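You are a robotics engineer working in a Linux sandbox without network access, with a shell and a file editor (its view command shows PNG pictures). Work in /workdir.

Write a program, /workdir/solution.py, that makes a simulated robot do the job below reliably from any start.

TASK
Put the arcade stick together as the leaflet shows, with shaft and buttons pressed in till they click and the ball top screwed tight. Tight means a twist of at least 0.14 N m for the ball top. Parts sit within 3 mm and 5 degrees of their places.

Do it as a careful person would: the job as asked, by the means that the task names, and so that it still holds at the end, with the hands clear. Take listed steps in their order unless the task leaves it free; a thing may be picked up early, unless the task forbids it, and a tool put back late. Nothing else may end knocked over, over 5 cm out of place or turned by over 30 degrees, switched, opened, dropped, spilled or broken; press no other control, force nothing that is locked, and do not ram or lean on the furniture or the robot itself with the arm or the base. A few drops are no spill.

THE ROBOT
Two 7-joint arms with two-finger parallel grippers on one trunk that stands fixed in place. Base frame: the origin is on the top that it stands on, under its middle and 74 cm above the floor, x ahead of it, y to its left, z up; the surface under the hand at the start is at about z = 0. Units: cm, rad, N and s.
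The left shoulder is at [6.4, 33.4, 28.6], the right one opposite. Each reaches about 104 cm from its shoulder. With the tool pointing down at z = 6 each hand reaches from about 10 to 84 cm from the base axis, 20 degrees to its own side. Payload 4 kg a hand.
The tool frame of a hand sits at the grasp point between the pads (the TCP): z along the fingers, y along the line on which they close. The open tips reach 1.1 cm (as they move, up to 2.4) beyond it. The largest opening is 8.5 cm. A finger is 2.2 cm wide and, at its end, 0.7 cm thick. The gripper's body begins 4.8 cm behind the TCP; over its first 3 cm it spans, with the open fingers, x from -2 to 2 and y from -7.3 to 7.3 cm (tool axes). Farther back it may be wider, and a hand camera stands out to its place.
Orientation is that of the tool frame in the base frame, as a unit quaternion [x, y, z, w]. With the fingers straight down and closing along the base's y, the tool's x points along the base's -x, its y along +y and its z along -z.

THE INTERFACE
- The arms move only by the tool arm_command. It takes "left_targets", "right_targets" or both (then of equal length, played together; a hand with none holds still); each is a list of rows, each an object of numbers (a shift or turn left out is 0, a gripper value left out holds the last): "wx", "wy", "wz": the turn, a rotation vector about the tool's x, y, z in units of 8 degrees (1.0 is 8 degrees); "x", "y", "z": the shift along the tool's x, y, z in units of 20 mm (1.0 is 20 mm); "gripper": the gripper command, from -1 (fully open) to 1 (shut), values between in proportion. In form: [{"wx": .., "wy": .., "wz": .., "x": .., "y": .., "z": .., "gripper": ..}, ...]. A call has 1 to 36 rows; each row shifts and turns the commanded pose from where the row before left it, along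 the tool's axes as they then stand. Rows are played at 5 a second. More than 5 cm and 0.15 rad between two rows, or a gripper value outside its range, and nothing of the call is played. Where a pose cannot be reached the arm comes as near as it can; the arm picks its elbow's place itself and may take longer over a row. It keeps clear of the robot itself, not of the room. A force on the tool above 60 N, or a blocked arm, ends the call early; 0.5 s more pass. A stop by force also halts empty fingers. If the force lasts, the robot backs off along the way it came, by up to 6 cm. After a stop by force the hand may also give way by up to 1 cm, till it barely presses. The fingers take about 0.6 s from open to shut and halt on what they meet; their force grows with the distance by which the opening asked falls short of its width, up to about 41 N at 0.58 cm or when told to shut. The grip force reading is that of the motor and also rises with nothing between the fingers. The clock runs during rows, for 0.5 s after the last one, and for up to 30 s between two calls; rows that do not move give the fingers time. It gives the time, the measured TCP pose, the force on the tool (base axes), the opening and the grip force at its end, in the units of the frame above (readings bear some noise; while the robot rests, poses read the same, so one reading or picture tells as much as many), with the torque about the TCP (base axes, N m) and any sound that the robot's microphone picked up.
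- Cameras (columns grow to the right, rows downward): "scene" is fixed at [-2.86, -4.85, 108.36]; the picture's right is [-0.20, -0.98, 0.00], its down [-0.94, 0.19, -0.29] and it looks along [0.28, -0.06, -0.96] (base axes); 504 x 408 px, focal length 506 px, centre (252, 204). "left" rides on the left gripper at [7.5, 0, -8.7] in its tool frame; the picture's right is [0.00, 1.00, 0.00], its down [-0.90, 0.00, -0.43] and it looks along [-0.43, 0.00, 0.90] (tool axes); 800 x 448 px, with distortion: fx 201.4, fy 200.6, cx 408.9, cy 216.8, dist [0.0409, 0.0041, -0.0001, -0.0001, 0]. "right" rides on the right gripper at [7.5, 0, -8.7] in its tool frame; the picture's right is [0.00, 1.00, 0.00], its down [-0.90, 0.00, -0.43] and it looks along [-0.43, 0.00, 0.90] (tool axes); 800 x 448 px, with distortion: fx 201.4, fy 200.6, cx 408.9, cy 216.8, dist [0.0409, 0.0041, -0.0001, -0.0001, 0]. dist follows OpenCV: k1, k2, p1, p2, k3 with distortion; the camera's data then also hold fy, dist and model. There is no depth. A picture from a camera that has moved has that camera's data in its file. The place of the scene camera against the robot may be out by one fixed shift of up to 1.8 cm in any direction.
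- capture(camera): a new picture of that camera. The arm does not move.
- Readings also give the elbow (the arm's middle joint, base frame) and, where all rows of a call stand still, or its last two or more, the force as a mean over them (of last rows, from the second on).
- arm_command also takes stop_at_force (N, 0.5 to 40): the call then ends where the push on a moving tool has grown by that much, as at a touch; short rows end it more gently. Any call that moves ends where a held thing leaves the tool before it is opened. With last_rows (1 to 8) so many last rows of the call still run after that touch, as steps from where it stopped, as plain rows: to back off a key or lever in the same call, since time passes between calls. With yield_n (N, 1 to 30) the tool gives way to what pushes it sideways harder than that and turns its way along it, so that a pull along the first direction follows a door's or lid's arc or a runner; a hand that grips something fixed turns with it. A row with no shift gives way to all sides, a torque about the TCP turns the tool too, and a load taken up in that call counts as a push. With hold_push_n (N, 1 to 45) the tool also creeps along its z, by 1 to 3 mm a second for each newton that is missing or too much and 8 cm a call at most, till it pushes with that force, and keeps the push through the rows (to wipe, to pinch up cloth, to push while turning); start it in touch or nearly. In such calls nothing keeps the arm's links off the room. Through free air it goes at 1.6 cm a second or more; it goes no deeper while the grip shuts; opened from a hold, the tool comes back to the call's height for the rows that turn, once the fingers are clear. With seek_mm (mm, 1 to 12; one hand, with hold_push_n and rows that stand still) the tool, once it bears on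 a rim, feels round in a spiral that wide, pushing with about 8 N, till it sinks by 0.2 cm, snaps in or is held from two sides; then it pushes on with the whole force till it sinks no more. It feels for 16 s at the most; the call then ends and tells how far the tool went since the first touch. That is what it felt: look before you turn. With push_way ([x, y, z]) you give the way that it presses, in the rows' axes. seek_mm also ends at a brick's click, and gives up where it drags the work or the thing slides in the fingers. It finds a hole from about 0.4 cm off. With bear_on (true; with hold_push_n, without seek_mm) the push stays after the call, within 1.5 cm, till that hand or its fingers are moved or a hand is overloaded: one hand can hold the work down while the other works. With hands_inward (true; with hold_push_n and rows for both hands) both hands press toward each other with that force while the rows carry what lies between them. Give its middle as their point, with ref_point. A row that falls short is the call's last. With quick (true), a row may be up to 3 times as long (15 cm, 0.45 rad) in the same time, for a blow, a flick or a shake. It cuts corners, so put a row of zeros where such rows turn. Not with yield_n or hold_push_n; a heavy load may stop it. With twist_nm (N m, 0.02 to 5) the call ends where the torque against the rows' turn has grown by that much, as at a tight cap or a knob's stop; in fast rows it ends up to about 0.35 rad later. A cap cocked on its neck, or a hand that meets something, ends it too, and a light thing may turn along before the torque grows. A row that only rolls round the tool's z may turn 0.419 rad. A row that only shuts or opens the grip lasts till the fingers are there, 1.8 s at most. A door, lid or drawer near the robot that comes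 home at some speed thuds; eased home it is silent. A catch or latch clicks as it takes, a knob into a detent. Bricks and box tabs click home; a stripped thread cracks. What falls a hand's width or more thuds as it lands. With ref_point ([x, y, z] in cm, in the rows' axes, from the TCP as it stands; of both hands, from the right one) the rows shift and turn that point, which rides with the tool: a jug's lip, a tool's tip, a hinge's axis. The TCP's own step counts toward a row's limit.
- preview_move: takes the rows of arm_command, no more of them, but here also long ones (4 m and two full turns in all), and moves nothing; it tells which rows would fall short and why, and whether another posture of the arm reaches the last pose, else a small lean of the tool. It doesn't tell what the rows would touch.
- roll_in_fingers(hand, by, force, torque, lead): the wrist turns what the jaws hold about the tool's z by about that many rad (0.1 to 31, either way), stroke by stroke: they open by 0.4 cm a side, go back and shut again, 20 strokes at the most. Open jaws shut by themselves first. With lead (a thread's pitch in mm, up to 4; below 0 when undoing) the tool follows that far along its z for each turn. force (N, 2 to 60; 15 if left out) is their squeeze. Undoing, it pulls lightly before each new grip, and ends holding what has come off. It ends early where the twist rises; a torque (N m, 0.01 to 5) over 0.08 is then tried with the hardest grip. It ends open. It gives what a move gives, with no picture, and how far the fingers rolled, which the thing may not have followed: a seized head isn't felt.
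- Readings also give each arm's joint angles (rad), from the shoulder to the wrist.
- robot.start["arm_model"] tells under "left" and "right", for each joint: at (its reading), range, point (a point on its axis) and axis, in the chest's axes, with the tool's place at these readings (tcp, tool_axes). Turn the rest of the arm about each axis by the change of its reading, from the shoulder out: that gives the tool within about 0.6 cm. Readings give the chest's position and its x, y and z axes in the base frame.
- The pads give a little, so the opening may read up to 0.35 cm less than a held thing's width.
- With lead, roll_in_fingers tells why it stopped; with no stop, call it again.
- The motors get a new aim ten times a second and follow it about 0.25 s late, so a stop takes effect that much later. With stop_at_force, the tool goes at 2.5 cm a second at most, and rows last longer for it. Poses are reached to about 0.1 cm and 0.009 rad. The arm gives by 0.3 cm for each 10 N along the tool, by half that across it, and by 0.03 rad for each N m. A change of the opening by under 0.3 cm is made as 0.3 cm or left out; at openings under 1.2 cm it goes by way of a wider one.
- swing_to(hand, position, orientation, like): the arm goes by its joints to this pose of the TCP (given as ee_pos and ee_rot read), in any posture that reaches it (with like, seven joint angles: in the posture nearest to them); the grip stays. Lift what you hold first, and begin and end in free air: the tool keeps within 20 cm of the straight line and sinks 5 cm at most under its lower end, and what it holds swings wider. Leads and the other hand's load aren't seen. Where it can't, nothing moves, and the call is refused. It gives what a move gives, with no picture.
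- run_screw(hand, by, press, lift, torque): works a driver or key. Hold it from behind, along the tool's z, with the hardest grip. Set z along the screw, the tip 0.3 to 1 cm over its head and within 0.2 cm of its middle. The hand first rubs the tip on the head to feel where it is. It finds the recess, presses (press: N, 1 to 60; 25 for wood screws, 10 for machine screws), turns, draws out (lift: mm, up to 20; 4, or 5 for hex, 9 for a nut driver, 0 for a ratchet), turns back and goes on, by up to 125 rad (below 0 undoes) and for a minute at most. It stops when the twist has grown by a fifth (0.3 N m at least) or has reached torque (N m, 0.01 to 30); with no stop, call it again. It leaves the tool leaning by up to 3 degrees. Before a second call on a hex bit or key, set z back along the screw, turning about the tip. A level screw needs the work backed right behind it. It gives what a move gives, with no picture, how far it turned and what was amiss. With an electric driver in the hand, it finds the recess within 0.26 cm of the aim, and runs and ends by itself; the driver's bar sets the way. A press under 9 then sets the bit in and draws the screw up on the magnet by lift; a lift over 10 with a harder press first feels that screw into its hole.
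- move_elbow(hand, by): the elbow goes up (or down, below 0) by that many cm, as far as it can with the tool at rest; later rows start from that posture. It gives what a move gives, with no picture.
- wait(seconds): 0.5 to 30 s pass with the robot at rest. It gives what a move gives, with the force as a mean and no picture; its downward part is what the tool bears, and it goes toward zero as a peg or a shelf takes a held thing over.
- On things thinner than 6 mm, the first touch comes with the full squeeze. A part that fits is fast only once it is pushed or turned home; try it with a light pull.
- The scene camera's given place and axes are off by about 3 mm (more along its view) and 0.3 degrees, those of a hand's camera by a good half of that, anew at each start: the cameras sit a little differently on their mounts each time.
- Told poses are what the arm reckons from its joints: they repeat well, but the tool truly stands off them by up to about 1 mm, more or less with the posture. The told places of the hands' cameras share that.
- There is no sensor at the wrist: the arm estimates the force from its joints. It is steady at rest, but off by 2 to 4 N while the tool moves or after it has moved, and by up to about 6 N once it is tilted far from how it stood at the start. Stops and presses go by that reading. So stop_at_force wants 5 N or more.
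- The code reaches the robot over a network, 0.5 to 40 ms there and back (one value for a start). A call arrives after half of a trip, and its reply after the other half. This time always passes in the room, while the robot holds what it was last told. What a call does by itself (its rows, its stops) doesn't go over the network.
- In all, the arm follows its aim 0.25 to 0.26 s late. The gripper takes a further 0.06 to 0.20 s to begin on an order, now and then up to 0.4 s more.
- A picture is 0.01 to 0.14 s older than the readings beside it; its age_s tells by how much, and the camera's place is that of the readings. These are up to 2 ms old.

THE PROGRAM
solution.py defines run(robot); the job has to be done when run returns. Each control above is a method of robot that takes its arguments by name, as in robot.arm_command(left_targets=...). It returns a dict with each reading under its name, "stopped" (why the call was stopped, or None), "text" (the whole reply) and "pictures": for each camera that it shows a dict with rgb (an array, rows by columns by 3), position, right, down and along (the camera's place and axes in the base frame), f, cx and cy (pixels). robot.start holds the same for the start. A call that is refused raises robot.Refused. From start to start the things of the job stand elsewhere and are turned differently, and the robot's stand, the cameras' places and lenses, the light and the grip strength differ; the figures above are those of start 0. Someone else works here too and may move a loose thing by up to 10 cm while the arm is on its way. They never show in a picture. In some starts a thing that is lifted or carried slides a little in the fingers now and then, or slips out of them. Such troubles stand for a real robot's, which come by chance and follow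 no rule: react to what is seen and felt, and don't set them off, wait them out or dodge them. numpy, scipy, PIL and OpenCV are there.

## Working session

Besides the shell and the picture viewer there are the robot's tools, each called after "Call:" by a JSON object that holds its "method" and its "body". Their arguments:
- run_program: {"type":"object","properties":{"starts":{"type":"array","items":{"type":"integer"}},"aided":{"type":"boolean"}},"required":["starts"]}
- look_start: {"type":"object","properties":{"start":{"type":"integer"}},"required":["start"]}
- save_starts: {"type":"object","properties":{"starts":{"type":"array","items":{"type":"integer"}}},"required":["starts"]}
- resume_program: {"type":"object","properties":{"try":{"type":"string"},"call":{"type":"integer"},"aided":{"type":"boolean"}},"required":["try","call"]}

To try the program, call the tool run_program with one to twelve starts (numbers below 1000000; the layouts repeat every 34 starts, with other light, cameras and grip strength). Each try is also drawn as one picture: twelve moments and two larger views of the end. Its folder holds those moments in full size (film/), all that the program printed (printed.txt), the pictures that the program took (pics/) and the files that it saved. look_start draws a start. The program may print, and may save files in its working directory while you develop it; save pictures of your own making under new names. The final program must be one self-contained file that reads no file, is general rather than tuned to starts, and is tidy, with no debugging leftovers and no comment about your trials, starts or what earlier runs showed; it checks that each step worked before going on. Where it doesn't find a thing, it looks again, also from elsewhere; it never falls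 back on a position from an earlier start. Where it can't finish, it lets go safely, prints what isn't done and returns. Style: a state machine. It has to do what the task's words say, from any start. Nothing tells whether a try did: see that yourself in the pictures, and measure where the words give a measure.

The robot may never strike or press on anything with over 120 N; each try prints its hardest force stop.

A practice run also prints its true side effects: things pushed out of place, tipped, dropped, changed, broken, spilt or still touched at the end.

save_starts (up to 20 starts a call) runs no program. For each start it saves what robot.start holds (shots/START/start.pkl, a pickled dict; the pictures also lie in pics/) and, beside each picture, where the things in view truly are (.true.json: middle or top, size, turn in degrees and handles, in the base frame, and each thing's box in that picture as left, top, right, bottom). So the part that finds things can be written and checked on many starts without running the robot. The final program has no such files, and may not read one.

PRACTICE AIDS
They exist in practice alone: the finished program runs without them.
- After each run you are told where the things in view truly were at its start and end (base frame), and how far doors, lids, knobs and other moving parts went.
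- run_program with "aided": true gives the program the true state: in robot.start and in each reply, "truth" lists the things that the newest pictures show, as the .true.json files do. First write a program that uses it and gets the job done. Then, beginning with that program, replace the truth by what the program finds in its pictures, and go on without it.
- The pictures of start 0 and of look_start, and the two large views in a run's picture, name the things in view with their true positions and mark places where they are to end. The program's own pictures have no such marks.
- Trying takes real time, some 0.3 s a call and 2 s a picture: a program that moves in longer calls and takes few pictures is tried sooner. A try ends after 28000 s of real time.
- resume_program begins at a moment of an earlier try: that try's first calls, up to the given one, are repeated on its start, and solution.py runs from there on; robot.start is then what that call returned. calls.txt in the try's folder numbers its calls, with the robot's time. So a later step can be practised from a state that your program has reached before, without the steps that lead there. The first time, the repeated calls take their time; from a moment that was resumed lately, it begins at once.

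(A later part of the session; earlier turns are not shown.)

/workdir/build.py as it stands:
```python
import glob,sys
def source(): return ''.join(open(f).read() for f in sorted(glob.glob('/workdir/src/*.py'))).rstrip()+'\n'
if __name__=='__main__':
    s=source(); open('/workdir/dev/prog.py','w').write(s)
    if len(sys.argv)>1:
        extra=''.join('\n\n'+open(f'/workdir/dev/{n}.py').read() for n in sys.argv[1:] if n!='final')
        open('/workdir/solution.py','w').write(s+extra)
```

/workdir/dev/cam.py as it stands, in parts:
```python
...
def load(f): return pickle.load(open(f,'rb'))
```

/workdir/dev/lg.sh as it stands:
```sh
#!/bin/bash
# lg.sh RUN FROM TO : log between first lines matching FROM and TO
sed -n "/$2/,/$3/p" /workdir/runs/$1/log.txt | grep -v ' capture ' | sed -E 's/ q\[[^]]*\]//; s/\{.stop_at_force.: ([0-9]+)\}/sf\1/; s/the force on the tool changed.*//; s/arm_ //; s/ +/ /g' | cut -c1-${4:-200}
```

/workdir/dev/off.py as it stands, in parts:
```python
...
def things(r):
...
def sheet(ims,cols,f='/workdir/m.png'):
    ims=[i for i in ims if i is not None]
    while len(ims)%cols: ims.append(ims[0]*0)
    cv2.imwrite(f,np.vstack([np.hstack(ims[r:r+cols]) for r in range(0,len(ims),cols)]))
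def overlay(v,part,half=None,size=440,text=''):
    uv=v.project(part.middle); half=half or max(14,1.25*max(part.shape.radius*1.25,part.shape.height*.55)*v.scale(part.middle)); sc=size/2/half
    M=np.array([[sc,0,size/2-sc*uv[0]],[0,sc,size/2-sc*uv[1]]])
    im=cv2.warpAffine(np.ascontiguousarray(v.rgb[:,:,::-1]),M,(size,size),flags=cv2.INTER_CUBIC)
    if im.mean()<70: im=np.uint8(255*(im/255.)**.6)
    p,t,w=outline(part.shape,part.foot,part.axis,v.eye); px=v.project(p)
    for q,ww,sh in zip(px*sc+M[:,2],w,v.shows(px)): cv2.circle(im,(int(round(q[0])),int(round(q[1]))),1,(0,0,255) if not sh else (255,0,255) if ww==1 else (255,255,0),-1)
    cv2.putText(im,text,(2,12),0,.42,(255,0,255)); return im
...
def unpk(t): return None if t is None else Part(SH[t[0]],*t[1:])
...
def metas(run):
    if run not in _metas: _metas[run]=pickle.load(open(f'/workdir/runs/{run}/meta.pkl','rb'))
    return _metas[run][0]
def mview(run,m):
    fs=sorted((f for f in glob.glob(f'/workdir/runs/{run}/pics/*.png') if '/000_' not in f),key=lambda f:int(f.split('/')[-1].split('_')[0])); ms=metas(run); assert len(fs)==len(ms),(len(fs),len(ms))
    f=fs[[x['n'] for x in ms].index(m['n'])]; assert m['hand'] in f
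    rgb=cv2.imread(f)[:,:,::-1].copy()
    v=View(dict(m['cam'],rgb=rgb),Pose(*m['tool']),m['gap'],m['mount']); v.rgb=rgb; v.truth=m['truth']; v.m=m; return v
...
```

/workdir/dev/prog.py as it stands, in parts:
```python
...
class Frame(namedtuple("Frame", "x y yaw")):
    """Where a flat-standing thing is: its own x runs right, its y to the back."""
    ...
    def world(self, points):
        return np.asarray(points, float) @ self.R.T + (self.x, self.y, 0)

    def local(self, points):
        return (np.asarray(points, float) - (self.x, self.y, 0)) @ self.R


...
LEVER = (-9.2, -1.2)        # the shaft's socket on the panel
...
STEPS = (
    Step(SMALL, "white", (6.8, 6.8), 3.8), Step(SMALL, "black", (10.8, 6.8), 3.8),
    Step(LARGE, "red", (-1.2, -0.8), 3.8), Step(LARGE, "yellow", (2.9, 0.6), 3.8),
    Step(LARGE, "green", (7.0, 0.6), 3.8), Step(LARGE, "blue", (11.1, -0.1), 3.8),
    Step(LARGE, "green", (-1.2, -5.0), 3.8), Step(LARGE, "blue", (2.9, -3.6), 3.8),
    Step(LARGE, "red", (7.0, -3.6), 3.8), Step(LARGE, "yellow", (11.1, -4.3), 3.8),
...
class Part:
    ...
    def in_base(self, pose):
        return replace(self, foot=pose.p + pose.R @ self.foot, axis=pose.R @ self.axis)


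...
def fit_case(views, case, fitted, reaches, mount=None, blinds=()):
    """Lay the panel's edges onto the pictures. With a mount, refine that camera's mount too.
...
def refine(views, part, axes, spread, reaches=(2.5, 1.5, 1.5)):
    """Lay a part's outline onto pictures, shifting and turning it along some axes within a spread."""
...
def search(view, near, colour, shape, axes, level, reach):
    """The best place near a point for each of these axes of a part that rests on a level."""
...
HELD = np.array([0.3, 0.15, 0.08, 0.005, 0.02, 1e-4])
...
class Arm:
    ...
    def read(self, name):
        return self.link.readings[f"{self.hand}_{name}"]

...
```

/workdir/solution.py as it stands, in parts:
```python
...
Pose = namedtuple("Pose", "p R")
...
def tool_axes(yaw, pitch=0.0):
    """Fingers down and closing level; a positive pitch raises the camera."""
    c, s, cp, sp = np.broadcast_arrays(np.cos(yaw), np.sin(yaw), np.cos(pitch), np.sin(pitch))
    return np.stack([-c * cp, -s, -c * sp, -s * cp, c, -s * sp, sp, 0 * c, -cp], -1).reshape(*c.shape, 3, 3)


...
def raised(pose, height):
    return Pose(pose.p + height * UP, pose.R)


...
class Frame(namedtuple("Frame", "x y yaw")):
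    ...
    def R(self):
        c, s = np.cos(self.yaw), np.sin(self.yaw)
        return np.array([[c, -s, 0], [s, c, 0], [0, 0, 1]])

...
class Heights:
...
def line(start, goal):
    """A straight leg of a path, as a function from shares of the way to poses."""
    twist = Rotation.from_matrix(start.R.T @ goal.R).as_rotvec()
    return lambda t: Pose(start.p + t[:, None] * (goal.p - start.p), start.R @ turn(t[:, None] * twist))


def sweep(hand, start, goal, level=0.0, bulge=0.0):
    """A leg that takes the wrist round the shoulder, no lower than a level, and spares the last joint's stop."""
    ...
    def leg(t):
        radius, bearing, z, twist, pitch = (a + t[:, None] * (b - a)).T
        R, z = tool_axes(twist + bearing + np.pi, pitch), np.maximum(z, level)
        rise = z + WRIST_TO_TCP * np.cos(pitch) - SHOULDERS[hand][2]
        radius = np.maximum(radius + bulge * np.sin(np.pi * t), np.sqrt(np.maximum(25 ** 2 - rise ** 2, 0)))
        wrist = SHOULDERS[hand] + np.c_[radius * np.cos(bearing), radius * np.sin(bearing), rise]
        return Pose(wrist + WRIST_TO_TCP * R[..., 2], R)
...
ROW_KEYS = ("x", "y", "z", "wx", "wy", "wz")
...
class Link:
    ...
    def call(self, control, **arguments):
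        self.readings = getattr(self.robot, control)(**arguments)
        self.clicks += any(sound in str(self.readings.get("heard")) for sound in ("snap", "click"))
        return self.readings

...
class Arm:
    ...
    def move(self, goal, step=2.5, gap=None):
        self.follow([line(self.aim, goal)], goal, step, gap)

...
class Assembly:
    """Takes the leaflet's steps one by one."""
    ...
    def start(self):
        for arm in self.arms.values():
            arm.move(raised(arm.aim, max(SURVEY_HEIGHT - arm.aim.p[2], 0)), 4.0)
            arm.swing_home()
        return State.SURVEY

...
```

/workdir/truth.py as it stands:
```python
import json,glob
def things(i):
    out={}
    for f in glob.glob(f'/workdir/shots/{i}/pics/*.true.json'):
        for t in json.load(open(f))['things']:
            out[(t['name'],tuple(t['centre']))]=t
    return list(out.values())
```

View /workdir/m.png

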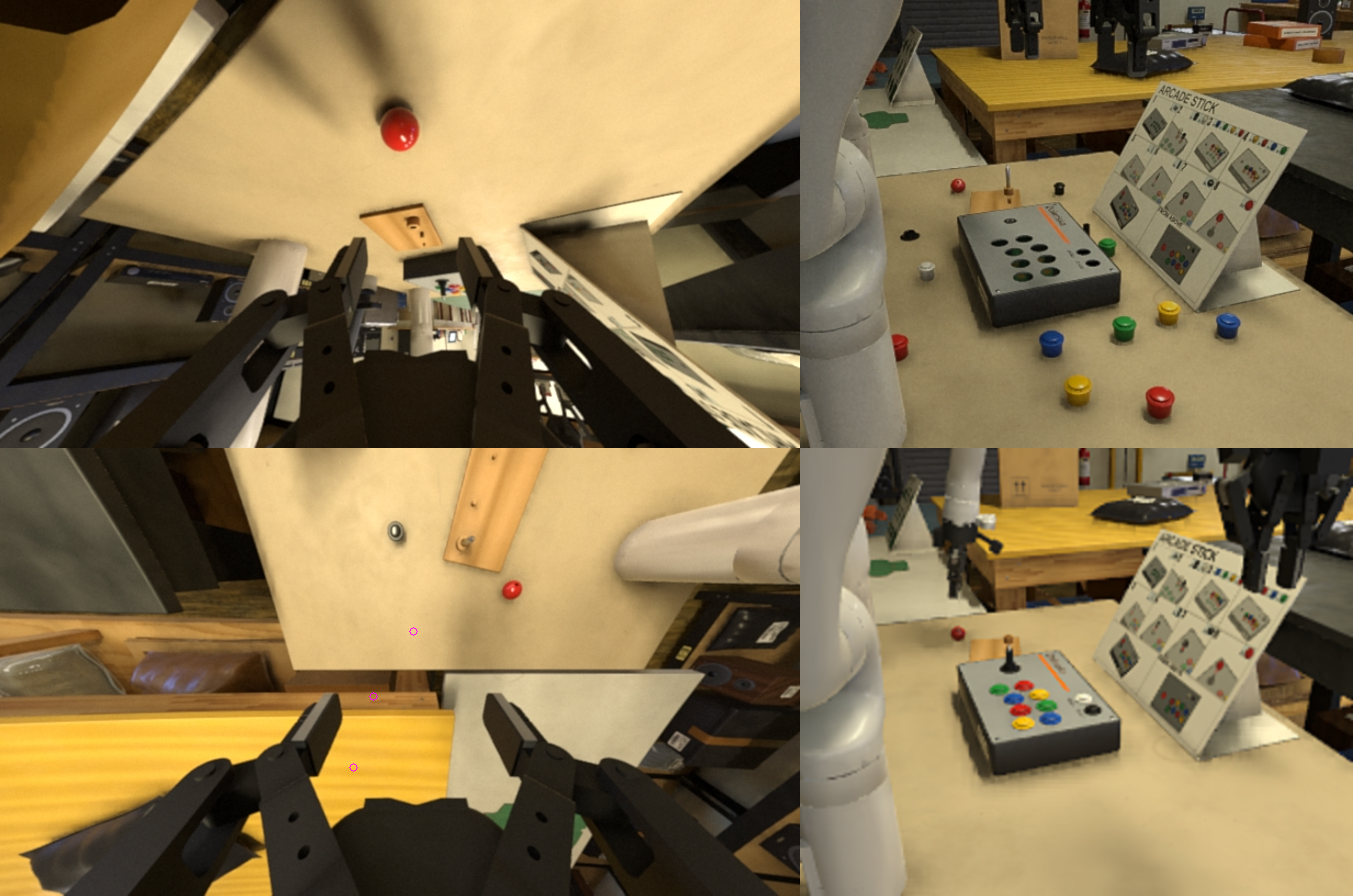

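```bash
cd /workdir; dev/lg.sh 019_start13 "CHOOSE step 13" "SET_DOWN step 13" 150 | head -24; echo; dev/lg.sh 019_start3 "CARRY step 13" "GIVE_UP" 150 | head -24;  dev/lg.sh 019_start5 "CARRY step 13" "FINISH" 150 | head -14
```

```text
CHOOSE step 13 call 287 t=409
 288 413.4 r n17 p[ 47.24 -41.93 33.96] y-89.8/0.1/-0.4 F[0 0 1] g3.04 
 grip left cost 13.4 p[28.04 38.58 3.14] yp[165. -10.] open 5.7
INSPECT step 13 call 288 t=413
 289 416.9 l n14 p[28.25 38.58 13.08] y164.8/-9.6/0.0 F[-1 -1 1] g5.72 
 identify: red ball top mid[27.74 38.68 1.7 ] ax[ 0. -0. 1.] s0.77~ ball top err[-0.16 -0.02 0.1 ] tilt 138 (0.03s)
 grip left cost 24.7 p[27.79 39.43 2.96] yp[-93. -30.] open 5.7
AIM step 13 call 290 t=417
 291 421.7 l n20 p[27.79 39.38 6.94] y-93.6/-30.1/-0.1 F[0 0 1] g5.72 
 identify: red ball top mid[27.77 38.69 1.7 ] ax[-0. 0. 1.] s0.60~ ball top err[-0.13 -0.01 0.1 ] tilt 138 (0.29s)
 grip left cost 23.7 p[27.83 39.44 2.96] yp[-94. -30.] open 5.7
GRASP step 13 call 292 t=422
 293 423.1 l n2 p[27.89 39.4 7.01] y-94.4/-30.0/0.0 F[-1 -1 1] g5.72 
 294 425.6 l n10 p[27.87 39.33 3.04] y-94.3/-30.0/-0.0 F[-1 0 1] g5.72 sf8 
 295 427.4 l n1 p[27.9 39.37 3.06] y-94.3/-30.0/-0.0 F[0 0 0] g3.35 
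CARRY step 13 call 295 t=427
SET_DOWN step 13 call 295 t=427
CHOOSE step 13 call 299 t=436
 grip left cost 15.2 p[46.31 47.25 2.98] yp[-120. -40.] open 5.7
INSPECT step 13 call 299 t=436
 300 438.9 l n14 p[46.56 47.05 14.22] y-120.1/-35.1/0.6 F[-6 -7 25] g5.72 
 identify: red ball top mid[45.36 46.79 1.7 ] ax[ 0. -0. 1.] s0.67~ ball top err[-0.14 -0.11 -0. ] tilt 106 (0.04s)
 grip left cost 14.2 p[45.85 47.64 2.81] yp[-120. -40.] open 5.7
AIM step 13 call 301 t=439

CARRY step 13 call 285 t=426
 286 428.3 l n9 p[32.19 15.64 15.24] y75.0/0.3/0.2 F[ 0 3 -2] g3.40 
ALIGN step 13 call 286 t=428
 find_load: foot [-0.01 -0. 3.14]->[ 0.02 -0.01 3.06] slant 0.0->0.0 s0.64 ~ ball top err[-0.01 0.01 0.08] tilt 0 (0.01s)
 fit_case: [33.55 6.47] 270.11 true [33.5, 6.4] -90.0 met 1.00 (0.01s)
 aim [32.35 15.7 13.16]
INSERT step 13 call 287 t=428
 288 429.6 l n3 p[32.4 15.65 13.96] y75.0/0.2/0.1 F[0 3 1] g3.40 
 289 430.9 l n5 p[32.38 15.65 13.52] y75.0/0.2/-0.0 F[0 3 0] g3.40 sf7 stopped in row 4 (left hand): 
 290 431.9 l n2 p[32.45 15.7 15.56] y75.0/0.2/-0.0 F[ 0 1 -3] g3.40 
ALIGN step 13 call 290 t=432
 find_load: foot [ 0.02 -0.01 3.06]->[0.15 0.03 3. ] slant 0.0->0.0 s0.73 ~ ball top err[-0.02 -0.14 0.26] tilt 0 (0.01s)
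 fit_case: [33.45 6.58] 270.31 true [33.4, 6.6] -90.0 met 1.00 (0.01s)
 aim [32.27 15.93 13.1 ]
INSERT step 13 call 291 t=432
 292 433.3 l n4 p[32.35 15.89 14.01] y75.0/0.2/0.1 F[-1 0 0] g3.40 
 293 434.2 l n2 p[32.26 15.95 13.94] y75.0/0.2/0.1 F[0 0 0] g3.40 
 294 435.7 l n5 p[32.29 15.93 13.65] y75.0/0.2/0.1 F[ 0 -1 1] g3.40 sf7 stopped in row 5 (left hand): 
 295 436.6 l n2 p[32.25 15.96 15.47] y75.0/0.2/0.1 F[ 0 1 -3] g3.40 
ALIGN step 13 call 295 t=437
 find_load: foot [0.15 0.03 3. ]->[0.18 0.01 2.99] slant 0.0->0.0 s0.72 ~ ball top err[-0.01 -0.11 0.28] tilt 5 (0.01s)
 fit_case: [33.46 6.61] 270.25 true [33.4, 6.6] -90.0 met 1.00 (0.01s)
 aim [32.29 15.98 13.09]
INSERT step 13 call 296 t=437
CARRY step 13 call 264 t=376
SET_DOWN step 13 call 264 t=376
 265 380.0 l n15 p[40.27 52.62 4.75] y-135.3/-10.2/-0.1 F[2 0 1] g3.36 
 266 381.9 l n7 p[40.28 52.65 3.24] y-135.3/-10.1/-0.1 F[1 1 1] g3.36 sf6 
 267 382.8 l n1 p[40.28 52.65 3.23] y-135.3/-10.2/-0.1 F[1 1 1] g4.44 
 268 383.9 l n3 p[40.32 52.7 6.65] y-135.2/-9.9/-0.0 F[1 0 1] g4.44 
CHOOSE step 13 call 268 t=384
 grip left cost 0.9 p[40.09 52.46 3.18] yp[-135. 0.] open 5.7
INSPECT step 13 call 268 t=384
 269 386.2 l n8 p[39.99 52.5 13.18] y-135.2/-0.1/-0.0 F[1 1 1] g5.72 
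 identify: red ball top mid[40.1 52.42 1.7 ] ax[ 0. -0. 1.] s0.80~ ball top err[ 0. -0.08 -0. ] tilt 0 (0.03s)
 grip left cost 0.5 p[40.1 52.42 3.17] yp[-135. 0.] open 5.7
AIM step 13 call 270 t=386
 271 388.3 l n6 p[40.05 52.43 6.83] y-135.2/-0.1/-0.0 F[1 1 1] g5.72 
```

```bash
cd /workdir; cat > dev/slides.py <<'E'
import sys,re,glob
for f in sorted(glob.glob(f'/workdir/runs/{sys.argv[1]}_start*/log.txt')):
    L=open(f).read().split('\n'); out=[]; step=None; n={}
    for l in L:
        m=re.match(r'([A-Z_]+) step (\d+)',l)
        if m: step=int(m[2]); n[m[1],step]=n.get((m[1],step),0)+1
        m=re.search(r'find_load: foot \[(.*?)\]->\[(.*?)\] slant (\S+)->(\S+) s(\S+)(.*)',l)
        if m:
            a,b=[list(map(float,m[k].split())) for k in (1,2)]; d=[round(y-x,2) for x,y in zip(a,b)]
            e=re.search(r'err\[(.*?)\] tilt (\d+)',m[6])
            if step<13 and (max(map(abs,d))>.25 or abs(float(m[3])-float(m[4]))>3 or float(m[5])<.5 or n['ALIGN',step]>1): out.append('  %d.%d d%s sl %s>%s s%s %s'%(step,n['ALIGN',step],d,m[3],m[4],m[5],e and '%s t%s'%(e[1],e[2])))
    print(f.split('/')[-2]); print('\n'.join(re.sub(' +',' ',o) for o in out[:9]))
E
python dev/slides.py 019
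```

```text
019_start10

019_start11
 6.1 d[0.04, 0.07, -0.03] sl 0.2>0.3 s0.49 0.09 -0.03 -0.01 t0
019_start13
 3.2 d[-0.01, 0.02, 0.05] sl -9.9>-9.6 s0.70 0.04 -0.06 -0.01 t0
 11.1 d[-0.66, 0.01, 1.37] sl 0.0>15.4 s0.68 -0.29 0.09 -1.41 t0
 11.2 d[0.85, -0.06, 0.95] sl 15.4>22.3 s0.88 1.34 0.41 -2.2 t15
 11.3 d[-0.08, 0.0, 0.02] sl 0.2>0.7 s0.43 -0.12 -0.02 -0.02 t0
019_start17
 2.2 d[0.0, 0.02, 0.0] sl -0.5>-0.8 s0.72 -0.04 0.05 -0.02 t0
 2.3 d[0.0, 0.04, 0.0] sl -0.8>-0.9 s0.72 -0.07 0.04 -0.01 t0
 2.4 d[-0.03, -0.01, 0.01] sl -0.9>-0.9 s0.69 -0.02 0.12 -0.06 t0
019_start2
 11.1 d[0.0, -0.0, 0.01] sl 0.2>0.6 s0.46 -0.06 -0.03 -0.03 t0
019_start3
 10.1 d[0.07, 0.0, -0.28] sl -0.2>14.3 s0.77 -0.05 -0.01 0.17 t0
 10.2 d[0.23, 0.03, 0.02] sl 14.3>13.7 s0.65 -0.05 -0.21 0.23 t15
 10.3 d[0.03, -0.01, 0.02] sl 13.7>13.3 s0.80 -0.13 -0.39 0.04 t9
019_start4

019_start5

019_start6
 7.2 d[0.02, 0.02, -0.02] sl -0.4>-0.4 s0.67 0. -0.11 0.08 t0
 7.3 d[-0.04, 0.02, -0.01] sl -0.4>-0.2 s0.65 0.07 -0.11 0.02 t0
019_start7

019_start8
 1.2 d[-0.04, -0.03, 0.05] sl -14.4>-14.0 s0.85 -0.05 0.23 -0.07 t0
 7.2 d[-0.01, -0.04, 0.0] sl -0.4>-0.5 s0.73 0.01 0.14 0.03 t0
019_start9
```

```bash
cd /workdir; dev/lg.sh 019_start17 "ALIGN step 2" "PRESS step 2" 130 | head -30;  dev/lg.sh 019_start6 "ALIGN step 7" "PRESS step 7" 130 | head -22;
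```

```text
ALIGN step 2 call 74 t=126
 find_load: foot [ 0.04 -0. 3.96]->[0.12 0.03 3.97] slant -0.3->-0.5 s0.64 ~ large arcade button err[-0.07 0.06 0.05] tilt 0 (0.01
 fit_case: [ 23.4 -13.63] 269.95 true [23.5, -13.6] -90.0 met 0.95 (0.02s)
 aim [ 22.73 -12.41 9.17]
INSERT step 2 call 75 t=126
 76 127.9 l n4 p[ 22.77 -12.43 10.1 ] y29.8/-0.1/0.2 F[2 0 1] g3.33 
 77 129.8 l n6 p[ 22.77 -12.41 9.52] y29.8/-0.1/0.1 F[0 1 1] g3.33 sf7 stopped in row 6 (left hand): 
 78 130.7 l n2 p[ 22.78 -12.45 11.65] y29.8/-0.0/0.1 F[ 0 1 -1] g3.33 
ALIGN step 2 call 78 t=131
 find_load: foot [0.12 0.03 3.97]->[0.12 0.05 3.97] slant -0.5->-0.8 s0.72 ~ large arcade button err[-0.04 0.05 -0.02] tilt 0 (0.0
 fit_case: [ 23.38 -13.62] 269.95 true [23.5, -13.6] -90.0 met 0.95 (0.02s)
 aim [ 22.71 -12.42 9.17]
INSERT step 2 call 79 t=131
 80 131.9 l n3 p[ 22.73 -12.45 10.12] y29.8/-0.1/0.2 F[2 0 1] g3.33 
 81 133.8 l n6 p[ 22.81 -12.42 9.54] y29.8/-0.1/0.1 F[1 0 0] g3.33 sf7 stopped in row 6 (left hand): 
 82 134.7 l n2 p[ 22.76 -12.5 11.66] y29.8/-0.0/0.1 F[ 0 -1 0] g3.33 
ALIGN step 2 call 82 t=135
 find_load: foot [0.12 0.05 3.97]->[0.12 0.09 3.97] slant -0.8->-0.9 s0.72 ~ large arcade button err[-0.07 0.04 -0.01] tilt 0 (0.0
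 fit_case: [ 23.39 -13.6 ] 269.93 true [23.5, -13.6] -90.0 met 0.94 (0.02s)
 aim [ 22.74 -12.43 9.17]
INSERT step 2 call 83 t=135
 84 135.9 l n3 p[ 22.73 -12.45 10.13] y29.8/-0.1/0.2 F[ 0 -1 1] g3.33 
 85 137.8 l n6 p[ 22.8 -12.42 9.52] y29.8/-0.1/0.2 F[0 0 1] g3.33 sf7 stopped in row 6 (left hand): 
 86 138.7 l n2 p[ 22.78 -12.52 11.72] y29.8/-0.0/0.1 F[0 1 1] g3.33 
ALIGN step 2 call 86 t=139
 find_load: foot [0.12 0.09 3.97]->[0.09 0.08 3.98] slant -0.9->-0.9 s0.69 ~ large arcade button err[-0.02 0.12 -0.06] tilt 0 (0.0
 fit_case: [ 23.4 -13.56] 269.94 true [23.5, -13.6] -90.0 met 0.95 (0.02s)
 aim [ 22.72 -12.39 9.18]
INSERT step 2 call 87 t=139
 88 139.9 l n3 p[ 22.77 -12.47 10.21] y29.8/-0.1/0.2 F[1 0 2] g3.33 
ALIGN step 7 call 164 t=253
 find_load: foot [-0.04 0. 3.99]->[-0.08 -0.01 3.98] slant -0.2->-0.4 s0.61 ~ large arcade button err[ 0.09 -0.09 -0. ] tilt 0 (0.
 fit_case: [33.56 -8.63] 270.08 true [33.5, -8.6] -90.0 met 0.90 (0.01s)
 aim [ 29.93 -11.44 9.17]
INSERT step 7 call 165 t=253
 166 254.1 r n4 p[ 29.93 -11.35 10.2 ] y-60.1/-0.3/-0.1 F[ 0 -1 -1] g3.31 
 167 255.9 r n6 p[ 29.97 -11.46 9.57] y-60.1/-0.3/-0.1 F[ 0 -1 -1] g3.31 sf7 stopped in row 6 (right hand): 
 168 256.8 r n2 p[ 29.96 -11.34 11.74] y-60.1/-0.3/-0.1 F[ 1 -1 -2] g3.31 
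ALIGN step 7 call 168 t=257
 find_load: foot [-0.08 -0.01 3.98]->[-0.06 0.01 3.96] slant -0.4->-0.4 s0.67 ~ large arcade button err[ 0. -0.11 0.08] tilt 0 (0.
 fit_case: [33.55 -8.62] 270.12 true [33.5, -8.6] -90.0 met 0.87 (0.02s)
 aim [ 29.91 -11.46 9.16]
INSERT step 7 call 169 t=257
 170 258.1 r n3 p[ 29.95 -11.39 10.17] y-60.1/-0.3/-0.1 F[ 1 -1 1] g3.31 
 171 259.9 r n6 p[ 29.94 -11.49 9.53] y-60.1/-0.4/-0.0 F[ 1 -2 0] g3.31 sf7 stopped in row 6 (right hand): 
 172 260.8 r n2 p[ 29.89 -11.32 11.67] y-60.1/-0.3/-0.1 F[ 0 -1 -1] g3.31 
ALIGN step 7 call 172 t=261
 find_load: foot [-0.06 0.01 3.96]->[-0.1 0.03 3.95] slant -0.4->-0.2 s0.65 ~ large arcade button err[ 0.07 -0.11 0.02] tilt 0 (0.
 fit_case: [33.55 -8.62] 270.12 true [33.5, -8.6] -90.0 met 0.91 (0.01s)
 aim [ 29.88 -11.44 9.15]
INSERT step 7 call 173 t=261
 174 262.1 r n3 p[ 29.93 -11.47 10.16] y-60.1/-0.3/-0.1 F[ 2 0 -1] g3.31 
```

```bash
cd /workdir; python build.py final; cat >> solution.py <<'E'

import pickle
def run(robot):
    A = Assembly(robot); A.start(); arm = A.arms['left']; out = []
    def rows_of(poses):
        ch = [np.r_[(b.p - a.p) @ a.R / 2, Rotation.from_matrix(a.R.T @ b.R).as_rotvec() / np.radians(8)] for a, b in zip(poses, poses[1:])]
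        return [dict(zip(ROW_KEYS, c.tolist())) for c in ch]
    def prev(goal):
        up = raised(goal, 10); legs = [sweep('left', arm.aim, up), line(up, goal)]
        poses = [arm.aim] + [Pose(*p) for leg, n in zip(legs, (10, 2)) for p in zip(*leg(np.arange(1, n + 1) / n))]
        return robot.preview_move(left_targets=rows_of(poses))
    r = prev(Pose(np.array([30., 0, 4]), tool_axes(0.))); print({k: v for k, v in r.items() if not k.startswith(('left_', 'right_', 'chest'))}, 'left_ee_pos' in r)
    r = prev(Pose(np.array([3.7, -21, 4]), tool_axes(np.radians(-15)))); print({k: v for k, v in r.items() if not k.startswith(('left_', 'right_', 'chest'))})
    for home in (0, 1):
        if home:
            b = A.arms['right']; b.move(Pose(np.array([22., -62, 34]), tool_axes(np.radians(-130))))
            print(b.read('joint angles'), b.read('elbow'))
        for x in (2, 8, 14, 20, 26):
            for y in (-14, -18, -22, -26):
                for yaw in (-10, 90, 180):
                    g = Pose(np.array([x, y, 4.]), tool_axes(np.radians(yaw)))
                    out.append((home, x, y, yaw, prev(g)['text']))
    pickle.dump(out, open('prev.pkl', 'wb')); print(A.link.call('wait', seconds=0.5)['clock'])
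E
```

```text
(no output)
```

Call:
{"method": "run_program", "body": {"starts": [0]}}

```text
start 0: the program ran to its end; ended at 26 s after 128 calls; force stops 0; side effects: none; picture: runs/020_start0/film.png
truly, at the start (base frame, cm): shaft sleeve middle [48.8, -8.3, 1.9], turned -121.0 degrees; dust collar middle [20.0, 20.4, 0.6], turned 111.0 degrees; large arcade button middle [52.0, -43.0, 1.4], turned 36.0 degrees; large arcade button middle [15.6, -36.2, 1.4], turned 90.0 degrees; large arcade button middle [48.6, -31.8, 1.4], turned -52.0 degrees; large arcade button middle [36.2, -28.2, 1.4], turned -134.0 degrees; large arcade button middle [41.9, -44.7, 1.4], turned 118.0 degrees; large arcade button middle [18.6, -46.5, 1.4], turned 55.0 degrees; large arcade button middle [16.2, -3.3, 1.4], turned -51.0 degrees; large arcade button middle [28.7, -36.2, 1.4], turned -113.0 degrees; small arcade button middle [47.8, 24.6, 1.4], turned 87.0 degrees; small arcade button middle [47.5, 14.4, 1.4], turned -98.0 degrees; lever shaft middle [41.7, 29.6, 4.5], turned 91.0 degrees; ball top middle [30.7, 16.2, 1.7], turned -34.0 degrees; leaflet middle [62.5, -2.9, 13.3], turned -89.0 degrees; arcade stick case middle [33.5, -3.6, 2.9], turned -90.0 degrees
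truly, at the end (base frame, cm): shaft sleeve middle [48.8, -8.3, 1.9], turned -121.0 degrees; dust collar middle [20.0, 20.4, 0.6], turned 111.0 degrees; large arcade button middle [52.0, -43.0, 1.4], turned 36.0 degrees; large arcade button middle [15.6, -36.2, 1.4], turned 90.0 degrees; large arcade button middle [48.6, -31.8, 1.4], turned -52.0 degrees; large arcade button middle [36.2, -28.2, 1.4], turned -134.0 degrees; large arcade button middle [41.9, -44.7, 1.4], turned 118.0 degrees; large arcade button middle [18.6, -46.5, 1.4], turned 55.0 degrees; large arcade button middle [16.2, -3.3, 1.4], turned -51.0 degrees; large arcade button middle [28.7, -36.2, 1.4], turned -113.0 degrees; small arcade button middle [47.8, 24.6, 1.4], turned 87.0 degrees; small arcade button middle [47.5, 14.4, 1.4], turned -98.0 degrees; lever shaft middle [41.7, 29.6, 4.5], turned 91.0 degrees; ball top middle [30.7, 16.2, 1.7], turned -34.0 degrees; peg board middle [38.8, 24.1, 1.3], turned -89.0 degrees; sand timer middle [33.0, -88.0, 3.5], turned 90.0 degrees
{'stopped': None, 'text': 'every row is in reach', 'every row is in reach': '', 'pictures': {}} False
{'stopped': None, 'text': 'left hand would fall short: row 10, 11, 12 (row 10: the arm would meet the other arm; short by 4.5 cm and 0.087 rad; another posture of the arm reaches the last pose)', 'left hand would fall short': 'row 10, 11, 12 (row 10: the arm would meet the other arm; short by 4.5 cm and 0.087 rad; another posture of the arm reaches the last pose)', 'pictures': {}}
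[-0.724, 0.045, 0.367, 1.709, -0.016, 1.389, 1.969] [7.19, -34.8, 70.59]
26.2
```

```bash
cd /workdir; python - <<'E'
import pickle,re
out=pickle.load(open('runs/020_start0/prev.pkl','rb'))
for home in (0,1):
    print('home',home)
    for x in (2,8,14,20,26):
        print(x,' | '.join(' '.join('ok ' if 'every' in t else ('A' if 'other arm' in t else 'J' if 'joint' in t else 'S')+re.search(r'row (\d+)',t)[1].ljust(2) for h,xx,yy,yaw,t in out if (h,xx,yy)==(home,x,y)) for y in (-14,-18,-22,-26)))
print(set(re.sub(r'[\d.]+','',t)[20:] for *_,t in out))
E
```

```text
home 0
2 ok  ok  ok  | ok  A10 ok  | A10 A9  A10 | A9  A9  S9 
8 ok  ok  ok  | ok  A10 ok  | S10 A10 S10 | A10 A10 S10
14 ok  ok  ok  | ok  ok  ok  | ok  A10 ok  | A10 A10 A10
20 ok  ok  ok  | ok  ok  ok  | ok  ok  ok  | ok  ok  ok 
26 ok  ok  ok  | ok  ok  ok  | ok  ok  ok  | ok  ok  ok 
home 1
2 ok  ok  ok  | ok  A10 ok  | A10 A9  A10 | A9  A9  A9 
8 ok  ok  ok  | ok  A10 ok  | S10 A10 S10 | A10 A10 A10
14 ok  ok  ok  | ok  ok  ok  | ok  A10 ok  | A10 A10 A10
20 ok  ok  ok  | ok  ok  ok  | ok  ok  ok  | ok  ok  ok 
26 ok  ok  ok  | ok  ok  ok  | ok  ok  ok  | ok  ok  ok 
{' short: row , ,  (row : the arm would meet the other arm; short by  cm and  rad; no clear posture reaches the last pose from here; it does with the tool turned by [-, , ] rad about the base axes)', " short: row , ,  (row : the arm would meet the robot's body; short by  cm and  rad; no clear posture reaches the last pose from here; it does with the tool turned by [-, -, ] rad about the base axes)", " short: row , , ,  (row : the arm would meet the robot's body; short by  cm and  rad; no clear posture reaches the last pose from here)", ' short: row , , ,  (row : the arm would meet the other arm; short by  cm and  rad; no clear posture reaches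 the last pose from here)', ' short: row , ,  (row : the arm would meet the other arm; short by  cm and  rad; no clear posture reaches the last pose from here)', " short: row , ,  (row : the arm would meet the robot's body; short by  cm and  rad; no clear posture reaches the last pose from here; it does with the tool turned by [-, , ] rad about the base axes)", ' short: row  (row : the arm would meet the other arm; short by  cm and  rad; another posture of the arm reaches the last pose)', ' short: row ,  (row : the arm would meet the other arm; short by  cm and  rad; another posture of the arm reaches the last pose)', ' short: row , ,  (row : the arm would meet the other arm; short by  cm and  rad; no clear posture reaches the last pose from here; it does with the tool turned by [-, -, ] rad about the base axes)', " short: row , ,  (row : the arm would meet the robot's body; short by  cm and  rad; no clear posture reaches the last pose from here)", ' short: row , ,  (row : the arm would meet the other arm; short by  cm and  rad; no clear posture reaches the last pose from here; it does with the tool turned by [, -, ] rad about the base axes)', ' short: row , ,  (row : the arm would meet the other arm; short by  cm and  rad; another posture of the arm reaches the last pose)', ' short: row , , ,  (row : the arm would meet the other arm; short by  cm and  rad; no clear posture reaches the last pose from here; it does with the tool turned by [, -, ] rad about the base axes)', 'h'}
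```

```bash
cd /workdir/dev; cat > t16.py <<'E'
from off import *
ims=[]
for run in sorted(r.split('/')[-1] for r in glob.glob('/workdir/runs/01[79]_*')):
    ms=[m for m in metas(run) if m['state']=='ALIGN' and m['fitted']==13][:1]
    for m in ms:
        v=mview(run,m); load=unpk(m['load']); T={t['name']:t for t in m['truth']}
        case,_,met=fit_case([v],Frame(*m['case']),list(STEPS[:13]),(5,3,2,1.5))
        lev=case.world((*LEVER,0)); e=np.r_[(lev-T['lever shaft']['centre'])[:2],0]
        tb=np.array(T['ball top']['centre']); out=[]
        def err(p): return (p.pivot-e-tb-(0,0,-0.05))@v.tool.R
        p=load.in_base(v.tool); out.append(err(p))
        for rim,sp in ((1.69,HELD),(1.69,np.array([.3,.15,1e-3,1e-4,1e-4,1e-4])),(1.75,np.array([.3,.15,1e-3,1e-4,1e-4,1e-4]))):
            P.BALL_RIM=rim; q=refine([v],p,v.tool.R,sp,(5,3,2,1.5)); out.append(np.r_[err(q),q.score])
        print(run,*out); ims.append(overlay(v,q,size=300))
sheet(ims,5)
E
python t16.py
```

```text
017_start0 [ 0.06  0.11 -0.01] [ 0.03  0.06 -0.11  0.71] [-0.03  0.05 -0.01  0.57] [-0.01  0.07 -0.01  0.66]
017_start1 [ 0.05  0.07 -0.03] [ 0.09  0.07 -0.13  0.67] [ 0.05  0.07 -0.03  0.51] [ 0.03  0.06 -0.03  0.68]
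019_start11 [0.04 0.1  0.  ] [ 0.14  0.06 -0.11  0.74] [0.07 0.07 0.   0.57] [0.07 0.06 0.   0.65]
019_start2 [-0.09  0.02 -0.07] [ 0.06  0.05 -0.19  0.58] [-0.04  0.03 -0.07  0.39] [-0.02  0.07 -0.07  0.78]
019_start3 [0.03 0.04 0.  ] [ 0.06  0.03 -0.08  0.64] [0.01 0.01 0.   0.57] [0.   0.07 0.   0.69]
019_start5 [-0.12 -0.12 -0.  ] [-0.02 -0.03 -0.05  0.65] [-0.05 -0.04 -0.    0.66] [ 0.01 -0.03 -0.    0.58]
019_start6 [ 0.11 -0.15  0.02] [ 0.04 -0.11 -0.05  0.68] [-0.01 -0.12  0.02  0.62] [ 0.05 -0.12  0.02  0.69]
019_start8 [-0.08  0.15 -0.04] [ 0.04  0.04 -0.13  0.71] [-0.02  0.06 -0.04  0.62] [ 0.01  0.04 -0.04  0.64]
019_start9 [-0.05 -0.14 -0.01] [ 0.02 -0.06 -0.08  0.73] [-0.03 -0.07 -0.01  0.68] [-0.01 -0.03 -0.01  0.62]
```

View /workdir/m.png

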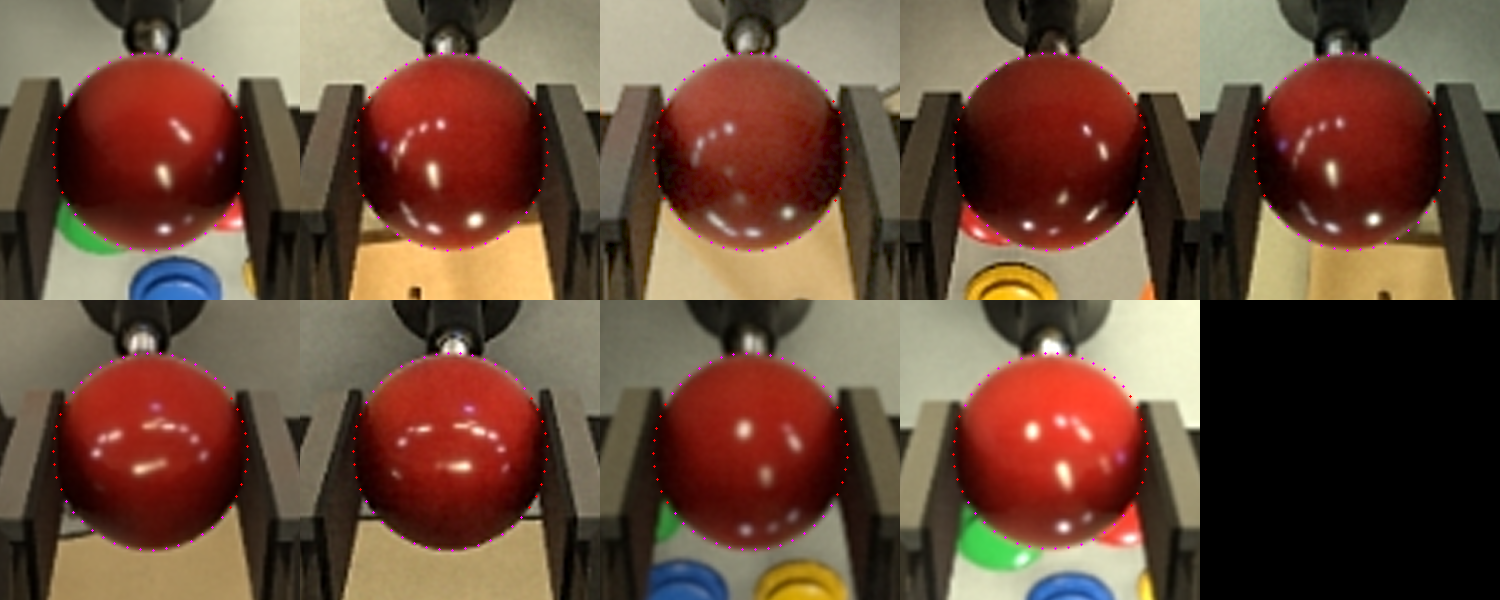

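```bash
cd /workdir; for s in 5 9; do grep -v capture runs/019_start$s/log.txt | sed -n '/^SCREW/,/^FINISH/p' | cut -c1-260 | sed -E "s/\{.*\}//" | head -6; grep -v capture runs/019_start$s/log.txt | grep -B2 -m1 '^SCREW' | cut -c1-130; done; cd dev; cat > t17.py <<'E'
from off import *
for run in sorted(r.split('/')[-1] for r in glob.glob('/workdir/runs/01[79]_*')):
    r=int(run.split('start')[1]); ms,sn=pickle.load(open(f'/workdir/runs/{run}/meta.pkl','rb')); d=[d for d in sn.values() if d['table'] is not None][0]
    t=d['table'][:,0]; T=things(r); ins=[cv2.pointPolygonTest(d['table'],tuple(map(float,x['centre'][:2])),True) for x in T if x['centre'][2]>0 and any(k in x['name'] for k in ('button','ball','collar','sleeve','board'))]
    c=Frame(*d['case']).local(np.c_[t,0*t[:,0]])
    print(r,t.min(0),t.max(0),'case frame',c.min(0)[:2].round(),c.max(0)[:2].round(),'min inside %.1f'%min(ins), 'area %.0f'%cv2.contourArea(d['table']))
E
python t17.py
```

```text
SCREW step 13 call 279 t=399
  280 464.7 roll l n0 p[32.3  15.62 13.19] y-94.9/-0.5/-0.1 F[0 0 0] g5.04 q[-0.3  1.  -1.6  2.2  1.   1.2  3.1]  fingers rolled: 17.104 | strokes: 6
  281 524.2 roll l n0 p[32.34 15.7  13.03] y-94.9/-0.5/-0.8 F[0 0 0] g5.04 q[-0.3  1.  -1.6  2.2  1.   1.3  3.1]  fingers rolled: 12.566 | strokes: 5
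  282 577.6 roll l n0 p[32.26 15.64 12.79] y-10.8/1.0/0.0 F[2 0 1] g4.96 q[-0.3  0.6 -1.2  2.2  0.8  0.9  1.9]  fingers rolled: 8.744 | strokes: 5 | stopped: the twist at the wrist rose to the torque asked fo
  283 589.4 roll l n0 p[32.27 15.65 12.8 ] y-21.0/1.1/0.0 F[ 1  1 -2] g5.00 q[-0.3  0.7 -1.3  2.1  0.8  0.9  2.1]  fingers rolled: 0.14 | strokes: 2 | stopped: the twist at the wrist rose to the torque asked 
  284 590.3 arm_ l n1 p[32.27 15.65 12.8 ] y-21.0/1.1/0.0 F[ 1  1 -2] g5.48 q[-0.3  0.7 -1.3  2.1  0.8  0.9  2.1]  
  278 397.8 arm_ l n3 p[32.25 15.64 14.05] y164.9/0.0/0.2 F[1 0 0] g3.36 q[ 0.5  0.3 -0.1  2.2  0.   0.7 -0.4]  
  279 399.2 arm_ l n5 p[32.22 15.65 13.51] y164.9/0.0/0.2 F[1 0 0] g3.36 q[ 0.5  0.3 -0.1  2.2  0.1  0.7 -0.4] {'stop_at_force': 7
SCREW step 13 call 279 t=399
SCREW step 13 call 268 t=394
  269 458.8 roll r n0 p[32.3  15.57 13.41] y44.6/-0.3/-0.5 F[-2 -1  0] g5.04 q[ 1.4  0.8  0.7  1.4 -0.5  1.1 -3.1]  fingers rolled: 16.232 | strokes: 6
  270 518.6 roll r n0 p[32.34 15.61 13.3 ] y44.7/-0.0/-0.3 F[-1  0  1] g5.04 q[ 1.4  0.8  0.7  1.4 -0.5  1.1 -3.1]  fingers rolled: 12.566 | strokes: 5
  271 582.2 roll r n0 p[32.29 15.59 13.31] y-163.9/0.0/0.6 F[-2  0  0] g5.01 q[ 1.1  0.7 -0.   1.4  0.   1.1 -0.8]  fingers rolled: 9.652 | strokes: 6 | stopped: the twist at the wrist rose to the torque aske
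  272 594.2 roll r n0 p[32.25 15.6  13.3 ] y-174.6/-0.1/0.5 F[-1  0  1] g5.08 q[ 1.1  0.7  0.   1.4 -0.   1.1 -1. ]  fingers rolled: 0.035 | strokes: 2 | stopped: the twist at the wrist rose to the torque ask
  273 595.2 arm_ r n1 p[32.25 15.6  13.3 ] y-174.6/-0.1/0.5 F[-1  0  1] g5.49 q[ 1.1  0.7  0.   1.4 -0.   1.1 -1. ]  
  267 393.1 arm_ r n3 p[32.26 15.29 14.09] y-104.9/0.0/0.2 F[-1  0  0] g3.41 q[ 1.   0.7 -0.1  1.4  0.1  1.1  0.2]  
  268 394.5 arm_ r n5 p[32.25 15.33 13.63] y-104.9/0.0/0.2 F[-1  0  1] g3.41 q[ 1.   0.7 -0.1  1.4  0.1  1.1  0.2] {'stop_at_force
SCREW step 13 call 268 t=394
0 [ -5.5 -63. ] [74.5 56. ] case frame [-60. -39.] [59. 41.] min inside 16.5 area 9479
1 [ -5. -73.] [74.5 46. ] case frame [-60. -39.] [60. 41.] min inside 17.6 area 9420
10 [ -5.5 -73.5] [74.  46.5] case frame [-61. -39.] [60. 41.] min inside 16.9 area 9482
11 [ -5.5 -63. ] [74.5 56. ] case frame [-60. -39.] [59. 41.] min inside 15.3 area 9465
13 [ -5.5 -63.5] [74. 56.] case frame [-60. -39.] [60. 41.] min inside 15.9 area 9490
17 [-15.5 -73.5] [64.5 46. ] case frame [-60. -39.] [60. 41.] min inside 14.5 area 9520
2 [-10.5 -58.5] [69.5 61. ] case frame [-60. -39.] [60. 41.] min inside 10.6 area 9532
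3 [ -5.5 -53. ] [74. 66.] case frame [-60. -39.] [59. 41.] min inside 13.9 area 9442
4 [-10.  -58.5] [69. 61.] case frame [-60. -39.] [60. 41.] min inside 13.8 area 9414
5 [ -5. -53.] [74.  66.5] case frame [-60. -39.] [60. 40.] min inside 12.7 area 9411
6 [ -5. -68.] [74.5 51. ] case frame [-60. -38.] [59. 41.] min inside 15.3 area 9425
7 [-25. -75.] [89.5 61.5] case frame [-59. -39.] [61. 41.] min inside 16.8 area 9088
8 [ -5.5 -53. ] [74.  66.5] case frame [-60. -39.] [60. 40.] min inside 14.8 area 9458
9 [ -5.  -53.5] [74.5 66.5] case frame [-60. -39.] [60. 41.] min inside 5.8 area 8531
```

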